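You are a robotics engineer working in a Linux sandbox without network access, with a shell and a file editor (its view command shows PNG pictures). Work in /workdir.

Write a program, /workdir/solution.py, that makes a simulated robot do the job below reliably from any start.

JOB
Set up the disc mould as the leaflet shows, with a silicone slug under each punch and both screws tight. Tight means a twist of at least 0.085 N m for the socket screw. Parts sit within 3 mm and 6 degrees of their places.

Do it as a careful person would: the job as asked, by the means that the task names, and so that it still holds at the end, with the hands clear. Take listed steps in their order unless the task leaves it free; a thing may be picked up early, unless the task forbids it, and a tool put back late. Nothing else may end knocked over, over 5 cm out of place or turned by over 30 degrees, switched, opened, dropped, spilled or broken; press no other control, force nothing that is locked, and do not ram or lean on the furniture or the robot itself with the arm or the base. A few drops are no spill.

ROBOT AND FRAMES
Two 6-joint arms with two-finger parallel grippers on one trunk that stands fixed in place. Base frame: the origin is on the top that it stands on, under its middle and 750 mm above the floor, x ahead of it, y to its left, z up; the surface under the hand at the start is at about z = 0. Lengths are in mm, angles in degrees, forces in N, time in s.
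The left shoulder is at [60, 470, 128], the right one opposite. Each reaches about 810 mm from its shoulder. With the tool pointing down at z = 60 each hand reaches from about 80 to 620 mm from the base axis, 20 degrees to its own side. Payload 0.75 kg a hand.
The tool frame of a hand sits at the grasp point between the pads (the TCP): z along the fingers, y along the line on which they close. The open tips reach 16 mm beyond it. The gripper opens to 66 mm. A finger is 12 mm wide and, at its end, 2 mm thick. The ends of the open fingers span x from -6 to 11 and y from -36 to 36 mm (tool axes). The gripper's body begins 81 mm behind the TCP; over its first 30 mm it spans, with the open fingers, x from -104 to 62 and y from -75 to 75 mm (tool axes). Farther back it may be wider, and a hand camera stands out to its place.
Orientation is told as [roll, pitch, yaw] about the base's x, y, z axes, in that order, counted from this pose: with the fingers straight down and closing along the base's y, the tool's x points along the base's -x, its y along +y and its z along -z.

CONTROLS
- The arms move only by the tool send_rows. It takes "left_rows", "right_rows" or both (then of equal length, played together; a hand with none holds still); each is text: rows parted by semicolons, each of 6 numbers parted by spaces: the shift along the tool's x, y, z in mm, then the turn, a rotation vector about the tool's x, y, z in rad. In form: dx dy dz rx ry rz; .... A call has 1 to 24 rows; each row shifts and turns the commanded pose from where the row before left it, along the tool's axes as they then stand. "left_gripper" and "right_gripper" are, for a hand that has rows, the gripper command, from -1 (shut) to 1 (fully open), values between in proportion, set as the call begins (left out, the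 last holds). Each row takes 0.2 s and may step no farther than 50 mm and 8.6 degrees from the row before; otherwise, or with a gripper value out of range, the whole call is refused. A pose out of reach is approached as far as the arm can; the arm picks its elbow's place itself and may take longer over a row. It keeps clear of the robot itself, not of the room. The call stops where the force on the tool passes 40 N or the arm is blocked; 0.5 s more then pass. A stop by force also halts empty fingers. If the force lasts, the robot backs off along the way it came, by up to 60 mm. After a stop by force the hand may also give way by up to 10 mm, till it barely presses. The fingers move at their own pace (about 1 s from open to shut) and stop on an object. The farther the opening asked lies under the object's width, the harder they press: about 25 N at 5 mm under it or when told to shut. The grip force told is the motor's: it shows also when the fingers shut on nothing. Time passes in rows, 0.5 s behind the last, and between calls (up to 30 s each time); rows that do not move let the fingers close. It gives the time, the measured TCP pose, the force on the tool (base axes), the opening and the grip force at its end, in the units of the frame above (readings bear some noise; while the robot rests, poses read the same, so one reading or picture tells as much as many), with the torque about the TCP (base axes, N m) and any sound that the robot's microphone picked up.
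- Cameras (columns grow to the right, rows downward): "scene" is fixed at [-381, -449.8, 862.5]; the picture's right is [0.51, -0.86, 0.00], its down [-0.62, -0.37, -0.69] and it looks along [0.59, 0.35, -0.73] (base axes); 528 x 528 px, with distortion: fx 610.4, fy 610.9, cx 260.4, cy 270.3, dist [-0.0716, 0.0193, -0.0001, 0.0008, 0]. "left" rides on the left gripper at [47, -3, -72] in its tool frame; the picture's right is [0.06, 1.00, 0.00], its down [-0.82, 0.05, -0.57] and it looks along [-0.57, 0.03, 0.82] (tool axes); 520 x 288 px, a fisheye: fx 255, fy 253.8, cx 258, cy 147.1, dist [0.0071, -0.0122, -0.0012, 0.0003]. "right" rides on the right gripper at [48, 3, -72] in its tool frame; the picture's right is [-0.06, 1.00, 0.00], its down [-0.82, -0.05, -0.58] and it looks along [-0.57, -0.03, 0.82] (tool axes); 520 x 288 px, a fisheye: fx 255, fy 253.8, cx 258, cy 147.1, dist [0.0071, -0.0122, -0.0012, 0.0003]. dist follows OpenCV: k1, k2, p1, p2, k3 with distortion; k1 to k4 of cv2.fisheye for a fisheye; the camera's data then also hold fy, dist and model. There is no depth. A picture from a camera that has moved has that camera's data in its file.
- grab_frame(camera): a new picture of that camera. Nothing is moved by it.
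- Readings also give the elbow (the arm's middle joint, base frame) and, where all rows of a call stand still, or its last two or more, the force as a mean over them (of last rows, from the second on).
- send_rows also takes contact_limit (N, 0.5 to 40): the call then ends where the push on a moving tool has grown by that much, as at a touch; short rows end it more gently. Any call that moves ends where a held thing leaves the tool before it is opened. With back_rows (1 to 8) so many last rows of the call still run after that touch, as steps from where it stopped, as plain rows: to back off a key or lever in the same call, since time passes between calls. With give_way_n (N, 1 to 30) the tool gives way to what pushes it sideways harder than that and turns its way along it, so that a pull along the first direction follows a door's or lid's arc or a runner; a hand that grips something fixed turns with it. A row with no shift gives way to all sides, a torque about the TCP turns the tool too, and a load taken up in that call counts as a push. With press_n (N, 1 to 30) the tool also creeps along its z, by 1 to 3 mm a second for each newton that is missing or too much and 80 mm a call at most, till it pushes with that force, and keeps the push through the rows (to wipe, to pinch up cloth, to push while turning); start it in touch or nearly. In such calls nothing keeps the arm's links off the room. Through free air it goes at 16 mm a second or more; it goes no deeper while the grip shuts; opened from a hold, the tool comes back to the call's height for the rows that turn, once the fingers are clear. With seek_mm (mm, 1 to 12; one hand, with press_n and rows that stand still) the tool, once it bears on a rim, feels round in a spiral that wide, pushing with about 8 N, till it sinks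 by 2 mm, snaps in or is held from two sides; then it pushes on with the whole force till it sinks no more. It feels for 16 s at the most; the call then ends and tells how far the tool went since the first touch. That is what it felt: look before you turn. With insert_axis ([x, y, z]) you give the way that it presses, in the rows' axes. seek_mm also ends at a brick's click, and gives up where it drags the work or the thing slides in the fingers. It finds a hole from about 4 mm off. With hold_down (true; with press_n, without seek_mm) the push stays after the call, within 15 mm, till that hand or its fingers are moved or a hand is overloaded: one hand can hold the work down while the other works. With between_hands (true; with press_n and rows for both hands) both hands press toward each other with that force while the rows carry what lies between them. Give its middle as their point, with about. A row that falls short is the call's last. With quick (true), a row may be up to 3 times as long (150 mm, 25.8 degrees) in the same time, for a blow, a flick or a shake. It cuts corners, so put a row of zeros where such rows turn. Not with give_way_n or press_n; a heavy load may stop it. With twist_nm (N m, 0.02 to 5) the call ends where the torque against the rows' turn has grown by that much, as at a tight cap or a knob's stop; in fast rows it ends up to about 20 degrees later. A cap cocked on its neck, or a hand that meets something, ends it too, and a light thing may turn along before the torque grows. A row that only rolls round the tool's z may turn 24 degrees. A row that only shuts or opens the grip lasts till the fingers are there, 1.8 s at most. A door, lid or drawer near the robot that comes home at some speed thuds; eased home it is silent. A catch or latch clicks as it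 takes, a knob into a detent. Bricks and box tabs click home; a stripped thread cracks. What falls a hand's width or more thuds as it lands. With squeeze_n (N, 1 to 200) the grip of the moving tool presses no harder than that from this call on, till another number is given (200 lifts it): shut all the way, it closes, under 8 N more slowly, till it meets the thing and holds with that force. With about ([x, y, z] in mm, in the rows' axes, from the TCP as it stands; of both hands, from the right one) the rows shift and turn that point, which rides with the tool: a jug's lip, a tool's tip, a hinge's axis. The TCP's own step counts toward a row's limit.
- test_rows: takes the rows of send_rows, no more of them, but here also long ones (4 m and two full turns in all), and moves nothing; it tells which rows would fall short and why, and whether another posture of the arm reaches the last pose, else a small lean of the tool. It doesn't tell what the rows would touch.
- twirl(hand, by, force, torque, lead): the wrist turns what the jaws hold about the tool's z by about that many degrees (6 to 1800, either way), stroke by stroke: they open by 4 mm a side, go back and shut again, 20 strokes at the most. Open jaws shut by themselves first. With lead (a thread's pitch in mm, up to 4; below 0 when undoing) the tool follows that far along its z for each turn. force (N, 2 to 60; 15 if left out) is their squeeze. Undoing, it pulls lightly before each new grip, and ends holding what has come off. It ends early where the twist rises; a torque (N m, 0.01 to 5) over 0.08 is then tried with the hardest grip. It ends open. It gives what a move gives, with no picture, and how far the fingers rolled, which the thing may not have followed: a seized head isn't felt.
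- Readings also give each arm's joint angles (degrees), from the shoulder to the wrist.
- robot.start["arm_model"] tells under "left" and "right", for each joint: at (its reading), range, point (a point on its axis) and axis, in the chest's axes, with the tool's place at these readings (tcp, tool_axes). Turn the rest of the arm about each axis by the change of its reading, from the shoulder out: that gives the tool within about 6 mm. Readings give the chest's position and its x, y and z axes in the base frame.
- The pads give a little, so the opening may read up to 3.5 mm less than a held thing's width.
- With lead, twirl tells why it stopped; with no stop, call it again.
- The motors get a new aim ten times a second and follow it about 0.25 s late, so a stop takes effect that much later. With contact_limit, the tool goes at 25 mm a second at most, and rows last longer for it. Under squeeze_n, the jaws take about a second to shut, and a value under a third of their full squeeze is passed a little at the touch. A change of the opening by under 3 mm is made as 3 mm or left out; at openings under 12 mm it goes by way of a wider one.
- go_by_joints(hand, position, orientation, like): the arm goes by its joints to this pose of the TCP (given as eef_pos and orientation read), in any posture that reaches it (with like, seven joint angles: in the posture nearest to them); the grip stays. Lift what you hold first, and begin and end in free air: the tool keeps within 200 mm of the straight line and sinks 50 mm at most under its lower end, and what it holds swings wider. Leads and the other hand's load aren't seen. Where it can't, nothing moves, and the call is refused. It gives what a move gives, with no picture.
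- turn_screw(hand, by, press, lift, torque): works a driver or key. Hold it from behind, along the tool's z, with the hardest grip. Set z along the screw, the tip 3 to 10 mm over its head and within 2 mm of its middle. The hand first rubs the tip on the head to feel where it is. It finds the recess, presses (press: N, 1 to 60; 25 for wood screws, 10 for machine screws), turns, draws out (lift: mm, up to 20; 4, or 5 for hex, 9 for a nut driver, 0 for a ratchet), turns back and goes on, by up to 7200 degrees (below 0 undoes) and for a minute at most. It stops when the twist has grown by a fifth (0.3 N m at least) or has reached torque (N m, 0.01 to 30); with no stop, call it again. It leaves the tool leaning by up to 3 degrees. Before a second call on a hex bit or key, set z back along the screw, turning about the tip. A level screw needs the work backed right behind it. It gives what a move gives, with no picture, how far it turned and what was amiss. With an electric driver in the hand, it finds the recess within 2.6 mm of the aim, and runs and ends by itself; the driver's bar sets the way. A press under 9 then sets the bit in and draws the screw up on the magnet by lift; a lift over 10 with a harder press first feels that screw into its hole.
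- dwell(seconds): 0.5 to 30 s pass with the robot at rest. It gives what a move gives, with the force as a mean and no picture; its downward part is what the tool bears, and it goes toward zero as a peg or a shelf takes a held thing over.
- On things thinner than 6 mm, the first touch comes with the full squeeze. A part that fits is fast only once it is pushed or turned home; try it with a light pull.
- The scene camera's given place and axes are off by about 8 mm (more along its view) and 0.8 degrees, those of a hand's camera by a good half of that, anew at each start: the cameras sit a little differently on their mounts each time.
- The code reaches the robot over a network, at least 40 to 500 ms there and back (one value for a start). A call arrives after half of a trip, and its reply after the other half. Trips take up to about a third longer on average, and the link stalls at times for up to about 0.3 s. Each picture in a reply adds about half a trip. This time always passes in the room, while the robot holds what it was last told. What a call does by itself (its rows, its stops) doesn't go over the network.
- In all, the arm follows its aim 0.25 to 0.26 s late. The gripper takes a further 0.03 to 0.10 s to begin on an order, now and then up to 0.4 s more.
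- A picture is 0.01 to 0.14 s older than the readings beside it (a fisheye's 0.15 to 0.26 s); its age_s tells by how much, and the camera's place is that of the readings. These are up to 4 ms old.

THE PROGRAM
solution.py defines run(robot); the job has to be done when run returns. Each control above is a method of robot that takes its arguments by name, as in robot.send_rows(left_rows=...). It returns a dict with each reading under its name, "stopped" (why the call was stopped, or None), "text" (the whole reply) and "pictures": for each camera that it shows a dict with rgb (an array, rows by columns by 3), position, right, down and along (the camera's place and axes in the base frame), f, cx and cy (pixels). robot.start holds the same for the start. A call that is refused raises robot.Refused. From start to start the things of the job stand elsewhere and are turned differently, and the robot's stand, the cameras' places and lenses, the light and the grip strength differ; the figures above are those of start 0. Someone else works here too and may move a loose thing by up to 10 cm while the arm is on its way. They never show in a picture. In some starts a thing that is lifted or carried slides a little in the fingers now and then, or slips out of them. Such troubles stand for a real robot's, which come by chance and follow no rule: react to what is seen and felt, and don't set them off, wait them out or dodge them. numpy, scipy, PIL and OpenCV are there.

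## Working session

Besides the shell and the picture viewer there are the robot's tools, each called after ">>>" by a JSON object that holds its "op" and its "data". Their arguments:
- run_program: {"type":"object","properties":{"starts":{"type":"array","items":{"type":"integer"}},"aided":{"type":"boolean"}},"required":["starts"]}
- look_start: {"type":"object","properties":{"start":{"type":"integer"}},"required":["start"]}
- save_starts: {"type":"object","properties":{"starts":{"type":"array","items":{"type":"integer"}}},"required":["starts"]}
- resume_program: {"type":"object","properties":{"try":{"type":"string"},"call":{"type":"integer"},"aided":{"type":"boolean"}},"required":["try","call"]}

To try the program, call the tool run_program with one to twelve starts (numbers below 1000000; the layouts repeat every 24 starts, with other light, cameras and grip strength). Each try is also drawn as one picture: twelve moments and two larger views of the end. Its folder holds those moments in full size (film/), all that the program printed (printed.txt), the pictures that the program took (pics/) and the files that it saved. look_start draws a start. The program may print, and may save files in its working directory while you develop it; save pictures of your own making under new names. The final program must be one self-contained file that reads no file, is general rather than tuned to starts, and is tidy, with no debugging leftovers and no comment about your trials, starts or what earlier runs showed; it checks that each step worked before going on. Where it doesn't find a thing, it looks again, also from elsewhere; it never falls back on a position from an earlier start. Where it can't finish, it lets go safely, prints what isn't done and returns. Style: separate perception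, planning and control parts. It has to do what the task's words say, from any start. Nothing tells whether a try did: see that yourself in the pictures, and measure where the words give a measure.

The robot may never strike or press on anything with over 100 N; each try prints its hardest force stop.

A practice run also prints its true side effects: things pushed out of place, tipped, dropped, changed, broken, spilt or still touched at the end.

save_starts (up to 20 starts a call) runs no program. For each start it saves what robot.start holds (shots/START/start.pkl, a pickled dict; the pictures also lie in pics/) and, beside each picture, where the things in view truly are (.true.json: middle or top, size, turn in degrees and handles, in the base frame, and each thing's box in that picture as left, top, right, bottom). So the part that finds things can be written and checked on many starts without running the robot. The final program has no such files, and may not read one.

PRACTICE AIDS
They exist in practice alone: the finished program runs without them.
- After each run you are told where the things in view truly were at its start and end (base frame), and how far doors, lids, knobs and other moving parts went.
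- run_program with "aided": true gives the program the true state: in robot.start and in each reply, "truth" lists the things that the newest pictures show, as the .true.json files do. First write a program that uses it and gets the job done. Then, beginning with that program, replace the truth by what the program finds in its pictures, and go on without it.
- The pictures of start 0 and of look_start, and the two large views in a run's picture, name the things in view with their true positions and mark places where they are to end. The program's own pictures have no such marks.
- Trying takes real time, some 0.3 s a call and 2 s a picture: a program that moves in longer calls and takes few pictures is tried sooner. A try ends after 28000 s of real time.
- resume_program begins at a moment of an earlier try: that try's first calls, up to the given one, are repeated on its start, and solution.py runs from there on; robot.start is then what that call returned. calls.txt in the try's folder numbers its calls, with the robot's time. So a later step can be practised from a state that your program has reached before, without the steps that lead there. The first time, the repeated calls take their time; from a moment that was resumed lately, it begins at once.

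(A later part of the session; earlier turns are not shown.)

```bash
cd /workdir && cat src/30_kin.py src/32_plan.py
```

```text
# ======================================================================================================
# Planning: kinematics
# ======================================================================================================

SIDES = ("left", "right")
WAIST, SHOULDER, ELBOW, FOREARM, PITCH, ROLL = np.eye(6)


class Arm:
    """Kinematics of one arm. Joints, in degrees: waist, shoulder, elbow, forearm roll, wrist pitch, wrist roll."""

    UPPER = np.array([59.55, 0.0, 300.0])
    FOREARM = 300.0
    HAND = 199.7
    LOW = np.array([-170.0, -100.0, 22.0, -100.0, 12.0, -171.0])
    HIGH = np.array([170.0, 66.0, 165.0, 100.0, 122.0, 171.0])

    def __init__(self, side):
        self.sign = 1 if side == "right" else -1
        self.shoulder = np.array([60.0, -470.0 * self.sign, 128.0])

    def chain(self, joints):
        """The joints' axes, a point on each, and the tool's pose."""
        s = self.sign
        local_axes = ((0, 0, s), (0, 1, 0), (0, 1, 0), (s, 0, 0), (0, 1, 0), (s, 0, 0))
        links = ((0, 0, 0), self.UPPER, (self.FOREARM, 0, 0), (0, 0, 0), (0, 0, 0), (self.HAND, 0, 0))
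        rotation, point, axes, points = np.eye(3), self.shoulder, [], []
        for angle, axis, link in zip(np.radians(joints - np.array([0, 0, 90, 0, 0, 0])), local_axes, links):
            axes.append(rotation @ axis)
            points.append(point)
            rotation = rotation @ turn(np.multiply(axis, angle))
            point = point + rotation @ link
        return np.array(axes), np.array(points), pose(point, rotation @ turn((0, np.pi / 2, 0)))

    def tool(self, joints):
        return self.chain(joints)[2]

    def jacobian(self, joints, point=None):
        """Shift of a point on the tool and turn of the tool, per degree of each joint."""
        axes, points, tool = self.chain(joints)
        point = tool[:3, 3] if point is None else point
        return np.radians(np.vstack([np.cross(axes, point - points).T, axes.T]))

    def joints(self, tool):
        """Joints for a tool pose, with the elbow up and the wrist bent down; stretched where out of reach."""
        wrist = tool[:3, 3] - self.HAND * tool[:3, 2] - self.shoulder
        azimuth = np.arctan2(wrist[1], wrist[0])
        upper, span = norm(self.UPPER), norm(wrist)
        at_shoulder = np.arccos(np.clip((upper ** 2 + span ** 2 - self.FOREARM ** 2) / (2 * upper * span), -1, 1))
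        at_elbow = np.arccos(np.clip((upper ** 2 + self.FOREARM ** 2 - span ** 2) / (2 * upper * self.FOREARM), -1, 1))
        crank = np.arctan2(self.UPPER[0], self.UPPER[2])
        shoulder = np.pi / 2 - np.arcsin(wrist[2] / span) - at_shoulder - crank
        elbow = np.pi - at_elbow + crank
        forearm = turn(UP * azimuth) @ turn((0, shoulder + elbow - np.pi / 2, 0))
        m = forearm.T @ tool[:3, :3] @ turn((0, -np.pi / 2, 0))
        wrist_joints = (self.sign * np.arctan2(m[1, 0], -m[2, 0]), np.arccos(np.clip(m[0, 0], -1, 1)),
                        self.sign * np.arctan2(m[0, 1], m[0, 2]))
        return np.degrees(np.r_[self.sign * azimuth, shoulder, elbow, wrist_joints])

    def margin(self, joints):
        """Degrees to the nearest joint limit."""
        return min((joints - self.LOW).min(), (self.HIGH - joints).min())

    def overhang(self, joints):
        """How far the top of the upper arm leans out behind the shoulder, away from the bench's middle."""
        return -self.UPPER[2] * np.sin(np.radians(joints[1])) * np.sin(np.radians(joints[0]))

    def between(self, start, end, pace=38.0):
        """Joints on the way from start to end, near enough to each other for one row each, slower at both ends."""
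        samples = [self.tool(start + (end - start) * share) for share in np.linspace(0, 1, 5)]
        gaps = np.array([pose_gap(a, b) for a, b in zip(samples, samples[1:])])
        count = int(4 * max(norm(gaps[:, :3], axis=1).max(), 290 * norm(gaps[:, 3:], axis=1).max()) / pace) + 1
        shares = np.r_[0.4, np.arange(1, count), count - 0.4, count] / count
        return [start + (end - start) * share for share in shares]


def tool_at(place, heading, lean=0.0):
    """The tool's pose with its camera facing this way, and its fingers leaning forward; in degrees."""
    return pose(place, turn(UP * np.radians(heading)) @ turn((0, -np.radians(lean), 0)) @ TOOL_DOWN)


# ======================================================================================================
# Planning: clearances and paths
# ======================================================================================================

# Balls (x, y, z, radius) that cover the gripper, in the tool's frame; a finger's y counts from the half opening.
FINGER_BALLS = np.array([(0.5, 1, 14.5, 1.8), (6.5, 1, 14.5, 1.8), (-1, 2.5, 8, 3), (7, 2.5, 8, 3), (-3, 4.5, 0, 4.5),
                         (7, 4.5, 0, 4.5), (-5, 7, -10, 7), (8, 7, -10, 7), (-9, 11, -25, 11), (8, 11, -25, 11),
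                         (-12, 13, -45, 16), (12, 13, -45, 16), (0, 13, -62, 20)], float)
BODY_BALLS = np.array([(0, y, -85, 26) for y in (-62, -31, 0, 31, 62)]
                      + [(x, y, z, 30) for x, z in ((-95, -117), (-68, -122)) for y in (-10, 10)]
                      + [(-35, 0, -115, 32), (48, 0, -82, 19), (0, 0, -120, 40), (0, 0, -160, 40), (0, 0, -200, 42)], float)
LINK_RADIUS = 38.0
MOST_OVERHANG = {"left": 150.0, "right": 48.0}

MAST = (Thing(Round("mast", "grey", ((51.0, 0.0, 42.0), (37.0, 42.0, 102.0))), pose()),
        Thing(Round("pole", "grey", ((21.0, 0.0, 600.0),)), pose((-3, 0, 95), turn((0, np.radians(-18), 0)))))
ARM_FOOT = Round("arm's foot", "black", ((100.0, 0.0, 20.0), (58.0, 20.0, 85.0), (45.0, 85.0, 150.0)))


class Space:
    """The room that one hand has among obstacles, with its fingers so far open and perhaps a thing in them."""

    def __init__(self, side, obstacles, opening, held=None):
        self.side, self.arm = side, Arm(side)
        self.obstacles = [*obstacles, *MAST, Thing(ARM_FOOT, pose(self.arm.shoulder * (1, 1, 0)))]
        fingers = FINGER_BALLS + (0, opening / 2, 0, 0)
        self.balls = np.vstack([fingers, fingers * (1, -1, 1, 1), BODY_BALLS])
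        if held is not None:
            skin = carry(held.pose, held.shape.skin())
            self.balls = np.vstack([self.balls, np.c_[skin, np.full(len(skin), 4.0)]])

    def clearance(self, postures):
        """For each posture, the least gap to anything. Past a joint limit it is below zero."""
        centres, limits = [], []
        for joints in postures:
            _, points, tool = self.arm.chain(joints)
            forearm = points[2] + np.linspace(0, 0.85, 6)[:, None] * (points[4] - points[2])
            centres.append(np.vstack([carry(tool, self.balls[:, :3]), forearm]))
            limits.append(min(5 * self.arm.margin(joints), MOST_OVERHANG[self.side] - self.arm.overhang(joints)))
        centres, radii = np.array(centres), np.r_[self.balls[:, 3], np.full(6, LINK_RADIUS)]
        gaps = np.where(radii > 10, centres[..., 2], np.inf)
        flat = centres.reshape(-1, 3)
        for thing in self.obstacles:
            gaps = np.minimum(gaps, thing.shape.distance(carry(inv(thing.pose), flat)).reshape(gaps.shape))
        limits = np.array(limits)
        return np.minimum((gaps - radii).min(1), np.where(limits < 0, limits, np.inf))

    def postures(self, tools):
        """Joints for tool poses, and their clearances; out of reach they are far below zero."""
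        postures = [self.arm.joints(tool) for tool in tools]
        reached = [norm(pose_gap(self.arm.tool(joints), tool)[:3]) < 0.5 for joints, tool in zip(postures, tools)]
        return np.array(postures), np.where(reached, self.clearance(postures), -100.0)

    def passable(self, start, end, slack):
        """Whether the way keeps its distance; near its ends, as much as these ends have will do."""
        count = int(np.abs((end - start) / (3, 3, 3, 8, 6, 10)).max()) + 3
        gaps = self.clearance(np.linspace(start, end, count))
        steps = np.arange(count)
        return np.all(gaps >= np.minimum(slack, np.minimum(gaps[0] + 2 * steps, gaps[-1] + 2 * steps[::-1]) - 1.5))

    def stations(self, start, end):
        """Postures that a path from start to end may go by, the shortest detours first."""
        over = [self.arm.joints(shifted(self.arm.tool(joints), shift + UP * rise))
                for joints in (start, (start + end) / 2, end) for rise in (35, 80, 130)
                for shift in [0 * UP, *ring(0, 0, 0, 0.8 * rise, 6)[0]]]
        high = [np.array([waist, shoulder, elbow, 0, pitch, roll])
                for waist in (start[0], (start[0] + end[0]) / 2, end[0], 40, 65)
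                for shoulder, elbow, pitch in ((-8, 100, 105), (-8, 85, 110), (5, 85, 100))
                for roll in (start[5], (start[5] + end[5]) / 2, end[5])]
        options = np.array(over + high)
        options = options[self.clearance(options) > 20]
        return sorted(options, key=lambda via: effort(start, via) + effort(via, end))

    def path(self, start, end):
        """Stations in joint space after the start."""
        for slack in (20.0, 8.0):
            if self.passable(start, end, slack):
                return [end]
            stations = self.stations(start, end)
            outward, inward = [], []
            for via in stations:
                leaves, arrives = self.passable(start, via, slack), self.passable(via, end, slack)
                if leaves and arrives:
                    return [via, end]
                outward += [via] * bool(leaves)
                inward += [via] * bool(arrives)
            for first, second in sorted(itertools.product(outward[:12], inward[:12]), key=lambda pair: effort(*pair)):
                if self.passable(first, second, slack):
                    return [first, second, end]
        raise Trouble(f"the {self.side} arm finds no free way")


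def effort(start, end):
    return norm((end - start) * (1, 1, 1, 0.4, 0.5, 0.15))


# ======================================================================================================
# Planning: grasps, strokes and views
# ======================================================================================================

@dataclass(frozen=True)
class Handling:
    """How a kind of part is taken. Heights count from the part's foot."""
    side: str        # the hand that is tried first
    tips: float      # the height at which the fingertips grip
    width: float     # the part's width there
    opening: float   # the fingers' opening while they come down around it
    rise: float      # how far it is lifted straight up
    squeeze: float = 200.0
    lean: float = 0.0


HANDLING = {
    INSERT: Handling("left", 27.0, 25.0, 44.0, 45.0),
    RETAINER: Handling("left", 4.0, 50.0, 66.0, 50.0),
    PRESS_PLATE: Handling("left", 4.0, 50.0, 66.0, 50.0),
    SCREW: Handling("right", 21.0, 9.5, 26.0, 30.0),
    SLUG: Handling("right", 6.0, 17.0, 34.0, 40.0, squeeze=7.0),
    PUNCH: Handling("right", 19.5, 24.5, 42.0, 40.0),
    PILLAR: Handling("right", 64.0, 12.0, 30.0, 36.0),
    THERMOMETER: Handling("right", 37.0, 30.0, 48.0, 36.0, lean=20.0),
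}
LEANS = (0, 8, 16, 24, 32, -8, -16, -24, -32)
HOVER = 26.0
SCREW_HOME, SCREW_PITCH, SCREW_GRIP, TURNING_OPENING = 20.0, 1.0, 21.6, 18.0


@dataclass(frozen=True)
class Seat:
    """A part's place in the bolster's frame, with the heights of its foot at the hole's rim and at home."""
    shape: object
    place: tuple
    rim: float
    home: float
    fall: float = 0.0   # how far above home the fingers have to let go

    def at(self, height):
        return flat_pose(*self.place, 0, height)


@dataclass(frozen=True)
class Grasp:
    """The heading is counted from the part's own yaw if it is a plate."""
    part: Thing
    side: str
    lean: float
    heading: float

    def tool(self, part_pose):
        own = yaw_of(part_pose) if isinstance(self.part.shape, Block) else 0.0
        return grasp_pose(self.part.shape, part_pose, own + self.heading, self.lean)


def grasp_pose(shape, part, heading, lean):
    """The tool's pose that grips an upright part."""
    return tool_at(part[:3, 3] + UP * HANDLING[shape].tips, heading, lean) @ pose(-PINCH)


def strain(space, tool, rises):
    """How ill a tool pose, and the way up from it, suits the arm; infinite where it will not do."""
    postures, gaps = space.postures([shifted(tool, UP * rise) for rise in rises])
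    if gaps.min() < 0.5 or np.abs(np.diff(postures, axis=0)).max() > 60:
        return np.inf
    waist, shoulder, elbow, forearm, pitch, roll = postures[0]
    return (20 / (gaps.min() + 1) + (forearm / 25) ** 2 + abs(roll) / 70 + (max(50 - elbow, 0) / 12) ** 2
            + (max(40 - pitch, 0) / 12) ** 2 + 4 / (1 + min(space.arm.margin(joints) for joints in postures)))


def seat_strain(side, obstacles, seat, mould, tool_part, turns):
    """The strain and the turn of the easiest way to hold a part, which has this pose in the hand, into its seat."""
    space = Space(side, obstacles, min(HANDLING[seat.shape].width + 8, 66))
    depth, goal = seat.rim - seat.home - seat.fall, mould @ seat.at(seat.home + seat.fall)
    return min((strain(space, goal @ flat_pose(0, 0, angle) @ inv(tool_part), (0, depth + 8, depth + HOVER)), angle)
               for angle in turns)


def turns_for(shape):
    return np.arange(0.0, 360.0, 180.0 if isinstance(shape, Block) else 15.0)


def plan_grasp(bench, seat):
    """The easiest grasp on any spare part that also suits the seat. Keeps off the hex key if it can."""
    shape, handling = seat.shape, HANDLING[seat.shape]
    for side, key in itertools.product(sorted(SIDES, key=lambda side: side != handling.side), (bench.key, None)):
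        best = (np.inf, None)
        for lean in sorted(LEANS, key=lambda lean: abs(lean - handling.lean)):
            cost = abs(lean - handling.lean) / 6
            if cost < best[0]:
                cost += seat_strain(side, bench.things(), seat, bench.mould.pose, inv(grasp_pose(shape, pose(), 0, lean)),
                                    turns_for(shape))[0]
            for part in bench.spares(shape) if cost < best[0] else ():
                space = Space(side, bench.things(without=part) + [key] * bool(key), handling.opening)
                for grasp in (Grasp(part, side, lean, heading) for heading in turns_for(shape)):
                    total = cost + strain(space, grasp.tool(bench.pose_of(part)), (0, 12, HOVER, handling.rise))
                    best = min(best, (total, grasp), key=lambda option: option[0])
        if best[1]:
            return best[1]
    raise Trouble(f"no grasp suits the {shape.name}")


def turning_pose(axis, height, heading):
    """The tool's pose with the fingertips around a screw's head."""
    return tool_at((*axis[:2], height), heading) @ pose((1, 0, 0) - PINCH)


def plan_strokes(obstacles, axis, height, opening):
    """The arm, and the first and the last heading, of the longest clockwise stroke around a screw."""
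    options = []
    for side in SIDES:
        space = Space(side, obstacles, opening)
        reach = axis[:2] - space.arm.shoulder[:2]
        headings = np.degrees(np.arctan2(reach[1], reach[0])) + np.arange(-150.0, 151.0, 10.0)
        postures, low = space.postures([turning_pose(axis, height + 4, heading) for heading in headings])
        _, high = space.postures([turning_pose(axis, height + HOVER, heading) for heading in headings])
        for free, run in itertools.groupby(range(len(headings)), lambda k: low[k] > 3.5 and high[k] > 8):
            run = list(run)
            if free and len(run) > 8:
                spare = max(1, (len(run) - 25) // 2)
                first, last = headings[run[-1 - spare]], headings[run[spare]]
                options.append((first - last - 8 * max(60 - postures[0][2], 0) - norm(reach) / 10, side, first, last))
    if not options:
        raise Trouble("there is no room to turn the screw")
    return max(options)[1:]


PARK = np.array([35.0, -8.0, 100.0, 0.0, 112.0, 0.0])
NEAR_VIEW, FAR_VIEW = np.array([0, -8, 105, 0, 112, 0.0]), np.array([0, 6, 83, 0, 103, 0.0])
SURVEY = {"left": [NEAR_VIEW + WAIST * waist for waist in (35, 62, 87, 112)]
          + [FAR_VIEW + WAIST * waist for waist in (96, 81, 66, 51)],
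          "right": [NEAR_VIEW + WAIST * waist for waist in (10, 35, 65, 95)]
          + [FAR_VIEW + WAIST * waist for waist in (90, 74, 58, 42)]}


def views_of(arm, place):
    """Tool poses that show a place on the bench from near by, and from different sides."""
    reach = place[:2] - arm.shoulder[:2]
    outward, bearing = np.r_[reach / norm(reach), 0], np.degrees(np.arctan2(reach[1], reach[0]))
    return [tool_at(place * (1, 1, 0) - back * outward + height * UP, bearing + aside * arm.sign, lean)
            for aside, back, height, lean in ((0, 60, 140, 0), (-50, 40, 120, 0), (45, 30, 120, 5), (0, 70, 110, 20))]
```

```bash
cd /workdir && cat src/50_hand.py src/52_insert.py
```

```text
# ======================================================================================================
# Control: one hand
# ======================================================================================================

class Bump(Trouble):
    """A move was stopped."""


def read_pose(reply, side):
    angles = Rotation.from_euler("xyz", reply[f"{side}_orientation"], degrees=True)
    return pose(reply[f"{side}_eef_pos"], angles.as_matrix() @ TOOL_DOWN)


def rows_text(rows):
    return "; ".join(" ".join(f"{value:.5f}" for value in row) for row in rows)


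class Hand:
    """Takes a hand to true poses. Its commands lead the soft joints by their sag and their friction."""

    FRICTION = np.array([0.17, 0.7, 0.33, 0.2, 0.25, 0.2])
    ROWS_PER_CALL = 24

    def __init__(self, robot, side, calibration):
        self.robot, self.side, self.calibration = robot, side, calibration
        self.arm = calibration.arms[side]
        self.reply = robot.start
        self.command = read_pose(self.reply, side)
        self.heading = np.zeros(6)
        self.trim = np.zeros(6)

    @property
    def joints(self):
        return self.arm.joints(read_pose(self.reply, self.side))

    @property
    def tool(self):
        return self.calibration.tool(self.side, self.joints)

    @property
    def opening(self):
        return self.reply[f"{self.side}_finger_gap"]

    @property
    def force(self):
        return np.array(self.reply[f"{self.side}_ft_force"])

    def lead(self, joints):
        _, points, _ = self.arm.chain(joints)
        reach = norm((points[4] - points[1])[:2]) / 450
        return np.array([0, -0.9 * reach, -0.47, 0, -0.15, 0]) + self.trim + self.FRICTION * self.heading

    def send(self, rows, opening=None, **options):
        """Sends rows. Returns why they were stopped, if they were."""
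        if opening is not None:
            options[f"{self.side}_gripper"] = float(np.clip(opening / 33 - 1, -1, 1))
        for first in range(0, len(rows), self.ROWS_PER_CALL):
            part = rows[first:first + self.ROWS_PER_CALL]
            self.reply = self.robot.send_rows(**{f"{self.side}_rows": rows_text(part)}, **options)
            for row in part:
                self.command = self.command @ step_pose(row)
            if self.reply["stopped"] or "press_n" in options:
                self.command = read_pose(self.reply, self.side)
            if self.reply["stopped"]:
                return self.reply["stopped"]
        return None

    def regain_step(self):
        """Sets the commanded pose anew, since a sum of rows drifts. The hand has to be in free air."""
        self.trim[:], self.heading[:] = 0, 0
        self.command = self.arm.tool(self.joints + self.lead(self.joints))
        angles = Rotation.from_matrix(self.command[:3, :3] @ TOOL_DOWN).as_euler("xyz", degrees=True)
        self.reply = self.robot.go_by_joints(hand=self.side, position=self.command[:3, 3].tolist(),
                                             orientation=angles.tolist(), like=self.reply[f"{self.side}_joint angles"])

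    def rows_along(self, path):
        """Rows that take the joint readings along a path."""
        rows, before, command = [], self.joints, self.command
        for joints in path:
            moves = np.abs(joints - before) > 0.04
            self.heading = np.where(moves, np.sign(joints - before), self.heading)
            before = np.where(moves, joints, before)
            after = self.arm.tool(joints + self.lead(joints))
            step = step_of(inv(command) @ after)
            count = int(max(norm(step[:3]) / 48, norm(step[3:]) / 0.147)) + 1
            between = [command @ step_pose(step * k / count) for k in range(count + 1)]
            rows += [step_of(inv(a) @ b) for a, b in zip(between, between[1:])]
            command = after
        return rows

    def move(self, rows):
        stopped = self.send(rows)
        if stopped:
            raise Bump(f"the {self.side} arm was stopped: {stopped}")

    def follow(self, path):
        self.move(self.rows_along(path))

    def swing(self, *stations):
        """Goes through these joint readings in free air."""
        self.regain_step()
        stations = (self.joints,) + stations
        self.follow([joints for a, b in zip(stations, stations[1:]) for joints in self.arm.between(a, b)])

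    def line_to(self, target, pace):
        """Joint readings along the straight way to a true pose, so many mm apart."""
        start = self.tool
        step = step_of(inv(start) @ target)
        count = int(max(norm(step[:3]), 200 * norm(step[3:])) / pace) + 1
        return [self.calibration.joints(self.side, start @ step_pose(step * (k + 1) / count)) for k in range(count)]

    def slide(self, target, pace=12.0):
        self.follow(self.line_to(target, pace))

    def settle(self, target, tolerance=0.6, point=(0, 0, 0), tries=6):
        """Corrects in free air until a point of the tool is where the true pose puts it. Returns what it misses by."""
        goal = self.calibration.joints(self.side, target)
        for attempt in range(tries + 1):
            miss = norm(carry(self.tool, point) - carry(target, point))
            if miss < tolerance or attempt == tries:
                return miss
            error = goal - self.joints
            self.trim += np.where(error * self.heading > 0, 0.8, 0.4) * np.clip(error, -0.7, 0.7)
            self.follow([goal])

    def nudge(self, *turns):
        """Turns the joints' commands by these degrees, one row each. The other joints keep theirs, and stay stuck."""
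        aim, commands = self.arm.joints(self.command), [self.command]
        for change in turns:
            heading = np.where(np.abs(change) > 1e-6, np.sign(change), self.heading)
            aim = aim + change + 0.8 * self.FRICTION * (heading - self.heading)
            self.heading = heading
            commands.append(self.arm.tool(aim))
        self.move([step_of(inv(a) @ b) for a, b in zip(commands, commands[1:])])

    def set_opening(self, opening, **options):
        self.send(np.zeros((1, 6)), opening, **options)

    def look(self):
        data = self.robot.grab_frame(camera=self.side)["pictures"][self.side]
        picture = Picture(data, self.side, self.joints, self.opening)
        if self.side in self.calibration.mounts:
            picture.mask_fingers(self.calibration.mount(self.side))
        return picture


# ======================================================================================================
# Control: setting a held part into a hole
# ======================================================================================================

class Probe:
    """Fine moves of a held part's foot, made with as few joints as will do.

    The force readings are too rough for light parts. A touch shows instead as a lag: the foot stays behind its
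    command, and the soft arm presses with about 1.5 N for each millimetre of it. Sideways the wrist gives easily,
    so a chamfer guides the part.
    """

    TOUCH = 3.0
    ENTRY = 2.6

    def __init__(self, hand, held):
        self.hand, self.held = hand, held
        self.free_lag = self.lag

    @property
    def pose(self):
        return self.hand.tool @ self.held.pose

    @property
    def height(self):
        return self.pose[2, 3]

    @property
    def lag(self):
        hand = self.hand
        return carry(hand.arm.tool(hand.joints) - hand.command, self.held.place)[2]

    @property
    def slopes(self):
        return self.hand.arm.jacobian(self.hand.arm.joints(self.hand.tool), self.pose[:3, 3])

    def rise_to(self, height):
        """Lifts the foot by the shoulder alone."""
        for _ in range(6):
            if self.height > height - 1:
                break
            self.hand.nudge(SHOULDER * min(height - self.height, 6) / self.slopes[2, 1])

    def enter(self, goal):
        """Comes down by the shoulder while waist and wrist steer. Tells whether the foot went in at the goal pose."""
        joints, axes = ([0, 1, 4, 5], [0, 1, 2, 5]) if isinstance(self.held.shape, Block) else ([0, 1, 4], [0, 1, 2])
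        self.free_lag, tolerance = np.inf, 0.6
        for _ in range(36):
            gap, lag, slopes = self.height - goal[2, 3], self.lag, self.slopes
            if gap < -self.ENTRY:
                return True
            if gap < 1.5 and not np.isfinite(self.free_lag):
                self.free_lag = lag
            if lag - self.free_lag > (self.TOUCH if gap < 1.5 else 2 * self.TOUCH):
                return False
            steer = np.zeros(6)
            steer[joints] = np.linalg.solve(slopes[np.ix_(axes, joints)], pose_gap(goal, self.pose)[axes]) * 0.7
            steer[1] = 0
            miss = norm((slopes @ steer)[[0, 1, 5]] * (1, 1, 65 * (len(axes) > 3))) / 0.7
            waits = 0.8 < gap < 4 and miss > tolerance
            tolerance += 0.12 * waits
            down = 0 if waits else np.clip(gap - 2, 1.7, 3)
            before = self.hand.joints
            self.hand.nudge(np.clip(steer, -0.8, 0.8) * (gap > 0.8 and miss > 0.4) - SHOULDER * down / slopes[2, 1])
            note('     gap %.1f miss %.1f down %.1f lag %.1f' % (gap, miss, down, lag - self.free_lag), (self.pose - goal)[:3, 3])  #DEV
            if (self.hand.joints - before)[1] > 0.08 and self.height > goal[2, 3] + 0.8:
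                self.free_lag = self.lag
        return False

    def sink(self, height):
        """Goes straight down to a height, or until it bears on something."""
        for _ in range(40):
            if self.height < height or self.lag - self.free_lag > self.TOUCH + 1:
                break
            self.hand.nudge(np.linalg.solve(self.slopes, np.r_[0, 0, -2.2, 0, 0, 0]))
        note('     sunk %.1f lag %.1f' % (self.height - height, self.lag - self.free_lag))  #DEV

    def wiggle(self, radius, twist):
        """Leans round a circle by waist and wrist, and twists to and fro by some degrees."""
        slopes = self.slopes
        across, along = radius / norm(slopes[:2, 0]), radius / norm(slopes[:2, 4])
        offsets = [np.sin(angle / 4) * (WAIST * across * np.cos(angle) + PITCH * along * np.sin(angle)
                                        + ROLL * twist * np.sin(1.5 * angle)) for angle in np.linspace(0, 4 * np.pi, 17)]
        self.hand.nudge(*np.diff(offsets, axis=0))
```

```bash
cd /workdir && cat src/60_fitter.py src/70_job.py dev/devlib.py dev/e11.py
```

```text
# ======================================================================================================
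# Control: looking round, taking, setting in, tightening
# ======================================================================================================

class Moved(Trouble):
    """A thing is not where it was seen before."""


def mount_of(start, side):
    """The camera's pose on the gripper as the robot tells it."""
    data = start["pictures"][side]
    axes = Rotation.from_matrix(np.c_[data["right"], data["down"], data["along"]]).as_matrix()
    return inv(read_pose(start, side)) @ pose(data["position"], axes)


class Fitter:
    """Both hands at work on the bench."""

    # Where the foot is aimed, from the hole as seen, at one attempt after another.
    AIMS = ((0, 0), (0, 0), *ring(0, 0, 0, 1.2, 4)[0][:, :2], (0, 0), *ring(0, 0, 0, 2.2, 6)[0][:, :2])

    def __init__(self, robot):
        self.start = robot.start
        self.calibration = Calibration({side: Arm(side) for side in SIDES})
        self.hands = {side: Hand(robot, side, self.calibration) for side in SIDES}
        self.bench = Bench(self.calibration)
        self.at_work = None
        self.held = None
        self.taken_from = None

    def use(self, side):
        """The hand of this side, with the other one out of its way."""
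        if self.at_work and self.at_work.side != side:
            self.park()
        self.at_work = self.hands[side]
        return self.at_work

    def space(self):
        return Space(self.at_work.side, self.bench.things(), self.at_work.opening, self.held)

    def travel(self, tool):
        hand = self.at_work
        path = self.space().path(hand.arm.joints(hand.tool), hand.arm.joints(tool))
        hand.swing(*[self.calibration.joints(hand.side, hand.arm.tool(joints)) for joints in path])

    def park(self):
        if self.at_work:
            self.travel(self.at_work.arm.tool(PARK))
            self.at_work = None

    def look_from(self, side, tools):
        """Pictures from those of these poses that are free."""
        hand, pictures = self.use(side), []
        if hand.opening < 60:
            self.travel(hand.arm.tool(NEAR_VIEW + WAIST * np.clip(hand.joints[0], 20, 90)))
            hand.set_opening(66)
        for tool, gap in zip(tools, self.space().postures(tools)[1]):
            if gap > 22:
                self.travel(tool)
                pictures.append(hand.look())
        return pictures

    def look_over(self, side, shift=0.0):
        """Pictures of all the bench that one hand can see."""
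        return self.look_from(side, [self.hands[side].arm.tool(joints + WAIST * shift) for joints in SURVEY[side]])

    def look_at(self, side, place):
        return self.look_from(side, views_of(self.hands[side].arm, place))

    def survey(self):
        """Calibrates the arms and finds everything."""
        bench, pictures = self.bench, {}
        for hand in self.hands.values():
            hand.swing(PARK)
        for side in SIDES:
            self.calibration.set_mount(side, mount_of(self.start, side), spread(*MOUNT_SPREAD))
            pictures[side] = self.look_over(side)
            self.calibration.set_mount(side, *fit_mount(pictures[side][:4], mount_of(self.start, side)))
            for picture in pictures[side]:
                picture.mask_fingers(self.calibration.mount(side))
        for shift in (8, -8, None):
            if bench.find_mould(pictures["left"] + pictures["right"]):
                break
            if shift is None:
                raise Trouble("the bolster is not in sight")
            for side in SIDES:
                pictures[side] += self.look_over(side, shift)
        bench.find_rack(pictures["right"])
        bench.find_leaflet(pictures["left"] + pictures["right"])
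        for side in SIDES[::-1]:
            close = self.look_at(side, bench.mould.place)
            bench.learn_from(bench.mould, close + pictures[side])
            pictures[side] += close
        if bench.rack:
            bench.learn_from(bench.rack, pictures["right"], LOADED_RACK)
        for shape in (RETAINER, PRESS_PLATE):
            bench.find_parts(shape, 1, pictures["left"])
            for plate in bench.spares(shape):
                bench.learn_from(plate, pictures["left"])
        bench.find_leaflet(pictures["left"] + pictures["right"])
        bench.find_key(pictures["right"])
        for shape in (INSERT, PUNCH, SLUG):
            bench.find_parts(shape, len(POCKETS), pictures[HANDLING[shape].side])

    def search(self, shape, count):
        """Looks over the bench again for the parts of a shape, from elsewhere if that shows none."""
        bench, first = self.bench, HANDLING[shape].side
        for side, shift in ((first, 0), (first, 9), *((side, 0) for side in SIDES if side != first)):
            pictures = self.look_over(side, shift)
            if any(member.shape is shape for member in bench.racked):
                bench.find_rack(pictures)
            else:
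                bench.find_parts(shape, count, pictures)
            if bench.spares(shape):
                return
        raise Trouble(f"no {shape.name} is in sight")

    def take(self, seat):
        """Takes a part for a seat and lifts it."""
        bench, shape, handling = self.bench, seat.shape, HANDLING[seat.shape]
        grasp = plan_grasp(bench, seat)
        hand, part = self.use(grasp.side), grasp.part
        planned, over = bench.pose_of(part), shape.height - handling.tips
        note(' take', shape.name, grasp.side, grasp.lean, grasp.heading, planned[:3, 3])  #DEV
        hand.set_opening(handling.opening)
        self.travel(shifted(grasp.tool(planned), UP * (over + HOVER)))
        seen = bench.see_spare(hand.look(), part, 6.0)
        if seen is not None:
            hand.slide(shifted(grasp.tool(seen), UP * (over + 6)))
            seen = bench.see_spare(hand.look(), part, 2.0)
        if seen is None:
            raise Moved(f"the {shape.name} is not where it was")
        tool = grasp.tool(seen)
        hand.slide(tool, 6)
        hand.settle(tool, 1.2, PINCH, 3)
        hand.set_opening(0, squeeze_n=handling.squeeze)
        note('  shut', hand.opening, hand.reply[hand.side + '_gripper_force'], pose_gap(hand.tool, tool)[:3])  #DEV
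        if not -3.5 < hand.opening - handling.width < 1.5:
            raise Moved(f"the fingers have missed the {shape.name}")
        self.held = Thing(shape, pose((inv(hand.tool) @ seen - inv(tool) @ seen)[:3, 3] * (1, 0, 1)) @ inv(tool) @ seen)
        self.taken_from = seen
        bench.forget(part)
        hand.slide(shifted(hand.tool, UP * handling.rise), 8)
        self.see_held(hand.look())

    def see_held(self, picture):
        shape = self.held.shape
        if picture.opening < HANDLING[shape].width - 4:
            raise Bump(f"the {shape.name} has slipped out")
        self.bench.see_held(picture, self.held)

    def see_hole(self, seat, mould=None):
        """Looks at the held part and at the mould. Returns the mould's pose as it suits this seat."""
        bench, hand = self.bench, self.at_work
        picture = hand.look()
        self.see_held(picture)
        blockers = [self.held.seen_from(self.calibration.mount(hand.side))]
        seen = bench.see_mould(picture, blockers)
        if seen is None:
            if mould is None:
                raise Moved("the mould is not where it was")
            return mould
        hole = seat.at(seat.rim)[:3, 3]
        rim = carry(seen, hole)
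        for member in bench.members:
            if abs(member.place[2] + member.shape.height - seat.rim) < 1 and member.shape.distance(carry(inv(member.pose), [hole]))[0] < 1:
                fit = bench.see_member(picture, seen, member, blockers)
                note('  target %.2f %.2f' % (fit.score, fit.seen), carry(fit.pose @ inv(member.pose), hole) - hole)  #DEV
                rim = carry(seen @ fit.pose @ inv(member.pose), hole)
        level = upright(seen)
        return shifted(level, rim - carry(level, hole))

    def set_in(self, seat):
        """Carries the held part to its seat, feels it in and lets go."""
        bench, hand, held = self.bench, self.at_work, self.held
        cost, angle = seat_strain(hand.side, bench.things(), seat, bench.mould.pose, held.pose, turns_for(seat.shape))
        if not np.isfinite(cost):
            raise Trouble(f"the {seat.shape.name} lies askew in the hand")

        def part_at(mould, height):
            return mould @ seat.at(height) @ flat_pose(0, 0, angle)

        over = part_at(bench.mould.pose, seat.rim + HOVER) @ inv(held.pose)
        aside = isinstance(seat.shape, Block)
        self.travel(self.beside(over) if aside else over)
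        mould = self.see_hole(seat)
        if aside:
            hand.slide(part_at(mould, seat.rim + HOVER) @ inv(held.pose))
        hand.slide(part_at(mould, seat.rim + 9) @ inv(held.pose), 8)
        probe = Probe(hand, held)
        for attempt, aim in enumerate(self.AIMS):
            mould = self.see_hole(seat, mould)
            note('  peck', attempt, pose_gap(probe.pose, part_at(mould, seat.rim)) * DEG)  #DEV
            if attempt:
                probe.rise_to(mould[2, 3] + seat.rim + 6)
            if probe.enter(shifted(part_at(mould, seat.rim), (*aim, 0))):
                break
        else:
            probe.rise_to(mould[2, 3] + seat.rim + 6)
            raise Trouble(f"the {seat.shape.name} does not go in")
        bottom = mould[2, 3] + seat.home + seat.fall
        for radius in (2.0, 4.0, 4.0, None):
            probe.sink(bottom - 1.0 * (not seat.fall))
            if probe.height < bottom + 1.5 or radius is None:
                break
            probe.wiggle(radius, 1.0 if aside else 4.0)
        note('  sunk to %.1f' % (probe.height - mould[2, 3]))  #DEV
        self.let_go()

    def beside(self, tool):
        """A pose next to this one from which a held plate does not hide the mould."""
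        options = [shifted(tool, tool[:3, 1] * shift) for shift in (-52, 52)]
        return options[np.argmax(self.space().postures(options)[1])]

    def let_go(self):
        hand, shape = self.at_work, self.held.shape
        tool = hand.tool
        hand.set_opening(HANDLING[shape].width + 8, squeeze_n=200)
        self.held = None
        hand.slide(shifted(tool, UP * (shape.height - HANDLING[shape].tips + HOVER)), 8)

    def check(self, seat):
        """Looks whether a part is home in its seat, and enters it in the mould if so."""
        bench, hand = self.bench, self.at_work
        member = Thing(seat.shape, seat.at(seat.home))
        bench.members.append(member)
        picture = hand.look()
        mould = bench.see_mould(picture)
        fit = bench.see_member(picture, bench.mould.pose if mould is None else mould, member, rise=5.0)
        note('  check %.2f %.2f' % (fit.score, fit.seen), pose_gap(fit.pose, member.pose) * DEG, true_of(seat, bench))  #DEV

    def tighten(self, member):
        """Runs a screw down with the fingertips, stroke by stroke, and goes on until they slip on its head."""
        bench = self.bench
        axis = carry(bench.mould.pose, member.place)
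        side, first, last = plan_strokes(bench.things(without=member), axis, SCREW_HOME + SCREW_GRIP, TURNING_OPENING)
        hand = self.use(side)
        hand.set_opening(TURNING_OPENING, squeeze_n=200)
        note(' turn', side, first, last)  #DEV
        self.travel(turning_pose(axis, member.place[2] + SCREW_GRIP + HOVER, first))
        seated = 0
        for stroke in range(int(3400 / (first - last)) + 4):
            if stroke % 4 == 0:
                if stroke:
                    hand.slide(turning_pose(axis, member.place[2] + SCREW_GRIP + 15, first), 8)
                    hand.regain_step()
                picture = hand.look()
                mould = bench.see_mould(picture)
                if mould is None:
                    raise Moved("the mould is not where it was")
                fit = bench.see_member(picture, mould, member, rise=1.0)
                axis, ground = carry(mould, fit.pose[:3, 3]), carry(mould, member.place * (1, 1, 0))[2]
                note('  screw %.2f %.2f' % (fit.score, fit.seen), fit.pose[:3, 3] - member.place, member.place[2], true_of(Seat(SCREW, member.place[:2], 0, 0), bench))  #DEV
            start = ground + member.place[2] + SCREW_GRIP
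            member.pose[2, 3] = max(member.place[2] - SCREW_PITCH * (first - last) / 360, SCREW_HOME)
            end = ground + member.place[2] + SCREW_GRIP
            hand.slide(turning_pose(axis, start, first), 5)
            hand.settle(turning_pose(axis, start, first), 1.0, PINCH, 3)
            hand.set_opening(0)
            count = int((first - last) / 8) + 1
            path = [self.calibration.joints(side, turning_pose(axis, height, heading))
                    for height, heading in zip(np.linspace(start, end, count + 1), np.linspace(first, last, count + 1))]
            lags = []
            for part in np.array_split(path[1:], 4 if seated < 1 else count):
                hand.follow(part)
                lags.append((hand.arm.joints(hand.command) - hand.joints)[5] * hand.heading[5])
            note('  stroke', stroke, hand.opening, hand.reply[side + '_gripper_force'], np.array(lags), '%.2f' % np.mean(lags))  #DEV
            hand.set_opening(TURNING_OPENING)
            seated += member.place[2] <= SCREW_HOME
            if seated > 2:
                break
            hand.follow(path[::-1])
        hand.slide(shifted(hand.tool, UP * HOVER), 8)


# ======================================================================================================
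# The job
# ======================================================================================================

SEATS = ([Seat(INSERT, place, 28.0, 10.0) for place in POCKETS[::-1]]
         + [Seat(RETAINER, PLATE_MIDDLE, 49.6, 28.0)]
         + [Seat(SCREW, place, 40.0, 26.0) for place in SCREW_HOLES]
         + [Seat(SLUG, place, 49.6, 30.5, fall=16.0) for place in POCKETS]
         + [Seat(PUNCH, place, 49.6, 41.5) for place in POCKETS]
         + [Seat(PILLAR, place, 40.0, 6.0) for place in PILLAR_HOLES]
         + [Seat(PRESS_PLATE, PLATE_MIDDLE, 85.0, 68.3)]
         + [Seat(THERMOMETER, THERMOMETER_HOLE, 28.0, 6.0)])


# ---- dev only ----
import pickle
np.set_printoptions(precision=2,suppress=True,linewidth=200)
LOG=[];TXT=[]
def note(*a): TXT.append('%4d '%(LOG[-1]['n'] if LOG else 0)+' '.join(str(x) for x in a))
class Spy:
    def __init__(s,robot): s._r=robot;s.start=robot.start;s.Refused=robot.Refused;s.last=robot.start;s.n=0;s.tag=''
    def __getattr__(s,name):
        f=getattr(s._r,name)
        def g(**k):
            r=f(**k);s.n+=1
            if name=='grab_frame': LOG.append(dict(kind='pic',n=s.n,tag=s.tag,h=k['camera'],r=s.last,pic=r['pictures'][k['camera']],truth=r.get('truth')))
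            else:
                rr={a:b for a,b in r.items() if a!='pictures'};LOG.append(dict(kind=name,n=s.n,k=k,r=rr,tag=s.tag))
                if name!='test_rows': s.last=rr
            return r
        return g
def dump(robot,**extra):
    pickle.dump(dict(log=LOG,start=robot.start,**extra),open('log.pkl','wb'));open('notes.txt','w').write('\n'.join(TXT)+'\n')
def tpose(t): return flat_pose(t['centre'][0],t['centre'][1],t['yaw'],t['foot_top_z'][0])
def nominal_mount(start,h):
    p=start['pictures'][h];return inv(read_pose(start,h))@pose(p['position'],Rotation.from_matrix(np.c_[p['right'],p['down'],p['along']]).as_matrix())
DEG=np.array([1,1,1,57.3,57.3,57.3])
NAMES={'cavity insert':INSERT,'retainer plate':RETAINER,'press plate':PRESS_PLATE,'brass punch':PUNCH,'silicone slug':SLUG,'socket screw':SCREW,'guide pillar':PILLAR,'stem thermometer':THERMOMETER,'mould bolster':BOLSTER}
def true_of(seat,bench):
    T=next((e['truth'] for e in LOG[::-1] if e['kind']=='pic'),None) or [];p=carry(bench.mould.pose,(*seat.place,0))
    return [(t['foot_top_z'],t['tilt'],t['yaw']) for t in T if NAMES.get(t['name']) is seat.shape and norm(t['centre'][:2]-p[:2])<17]
def run(robot):
    robot=Spy(robot);F=Fitter(robot)
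    try:
        F.survey();note('cal',[F.calibration.errors[h][:8] for h in SIDES]);note([(t.shape.name,t.place[:2].round().tolist()) for t in F.bench.things()])
        for k,seat in enumerate(SEATS):
            robot.tag='%d %s'%(k,seat.shape.name);note('==',robot.tag);pickle.dump((F.calibration,F.bench),open('state%d.pkl'%k,'wb')) if 0 else 0
            for attempt in range(3):
                try: F.take(seat);break
                except Moved as e:
                    note('MOVED',e);F.at_work.set_opening(HANDLING[seat.shape].opening);F.at_work.slide(shifted(F.at_work.tool,UP*30));F.search(seat.shape,sum(s.shape is seat.shape for s in SEATS[k:]))
            F.set_in(seat);F.check(seat)
            if k==5:
                for m in F.bench.members[-2:]:F.tighten(m)
        F.park()
    except Trouble as e: note('TROUBLE',e);print('TROUBLE',robot.tag,e)
    finally: dump(robot,cal=(F.calibration.errors,F.calibration.mounts),B=F.bench.mould and F.bench.mould.pose)
```

View /workdir/start0/pics/000_scene.png

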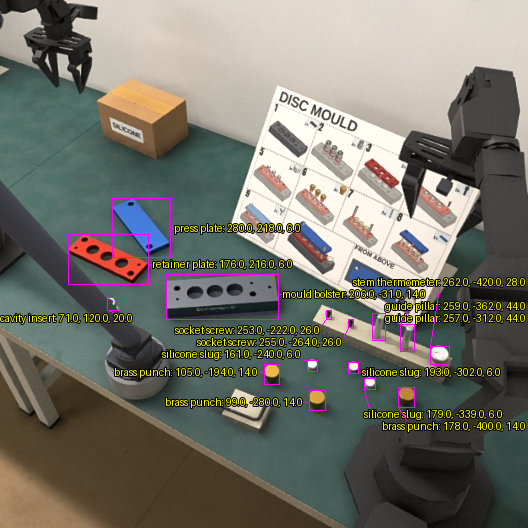

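>>> {"op": "run_program", "data": {"starts": [0], "aided": true}}

```text
start 0: the program ran to its end; ended at 400 s after 282 calls; force stops 1, the hardest at 40 N; side effects: dm screw1 is still touched; picture: runs/019_start0/film.png
truly, at the start (base frame, mm): mould bolster middle [206.0, -31.0, 14.0], turned -53.0 degrees; cavity insert middle [71.0, 120.0, 20.0], turned -108.0 degrees; silicone slug middle [161.0, -240.0, 6.0], turned -119.0 degrees; brass punch middle [105.0, -194.0, 14.0], turned -66.0 degrees; cavity insert middle [74.0, 179.0, 20.0], turned -60.0 degrees; silicone slug middle [193.0, -302.0, 6.0], turned -57.0 degrees; brass punch middle [99.0, -280.0, 14.0], turned -79.0 degrees; silicone slug middle [179.0, -339.0, 6.0], turned -87.0 degrees; brass punch middle [178.0, -400.0, 14.0], turned -81.0 degrees; retainer plate middle [176.0, 216.0, 6.0], turned -89.0 degrees; press plate middle [280.0, 218.0, 6.0], turned -115.0 degrees; guide pillar middle [257.0, -312.0, 44.0], turned -88.0 degrees; guide pillar middle [259.0, -362.0, 44.0], turned -88.0 degrees; stem thermometer middle [262.0, -420.0, 28.0], turned -88.0 degrees; socket screw middle [253.0, -222.0, 26.0], turned -88.0 degrees; socket screw middle [255.0, -264.0, 26.0], turned -88.0 degrees
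truly, at the end (base frame, mm): mould bolster middle [206.0, -30.0, 14.0], turned -53.0 degrees; cavity insert middle [199.0, -21.0, 30.0], turned -86.0 degrees; silicone slug middle [161.0, -240.0, 6.0], turned -119.0 degrees; brass punch middle [105.0, -194.0, 14.0], turned -66.0 degrees; cavity insert middle [221.0, -50.0, 30.0], turned -40.0 degrees; silicone slug middle [193.0, -302.0, 6.0], turned -57.0 degrees; brass punch middle [99.0, -280.0, 14.0], turned -79.0 degrees; cavity insert middle [178.0, 8.0, 30.0], turned -96.0 degrees; silicone slug middle [179.0, -339.0, 6.0], turned -87.0 degrees; brass punch middle [178.0, -400.0, 14.0], turned -81.0 degrees; retainer plate middle [200.0, -21.0, 34.0], turned -53.0 degrees; press plate middle [280.0, 218.0, 6.0], turned -115.0 degrees; guide pillar middle [256.0, -313.0, 44.0], turned -87.0 degrees; guide pillar middle [259.0, -362.0, 44.0], turned -87.0 degrees; stem thermometer middle [261.0, -420.0, 28.0], turned -87.0 degrees; socket screw middle [148.0, 26.0, 39.0], turned -70.0 degrees
TROUBLE 5 screw the right arm was stopped: stopped in row 12 (right hand): the force on the tool passed its limit at 40 N (the readings are from after the stop); the commanded pose is now the measured one
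```

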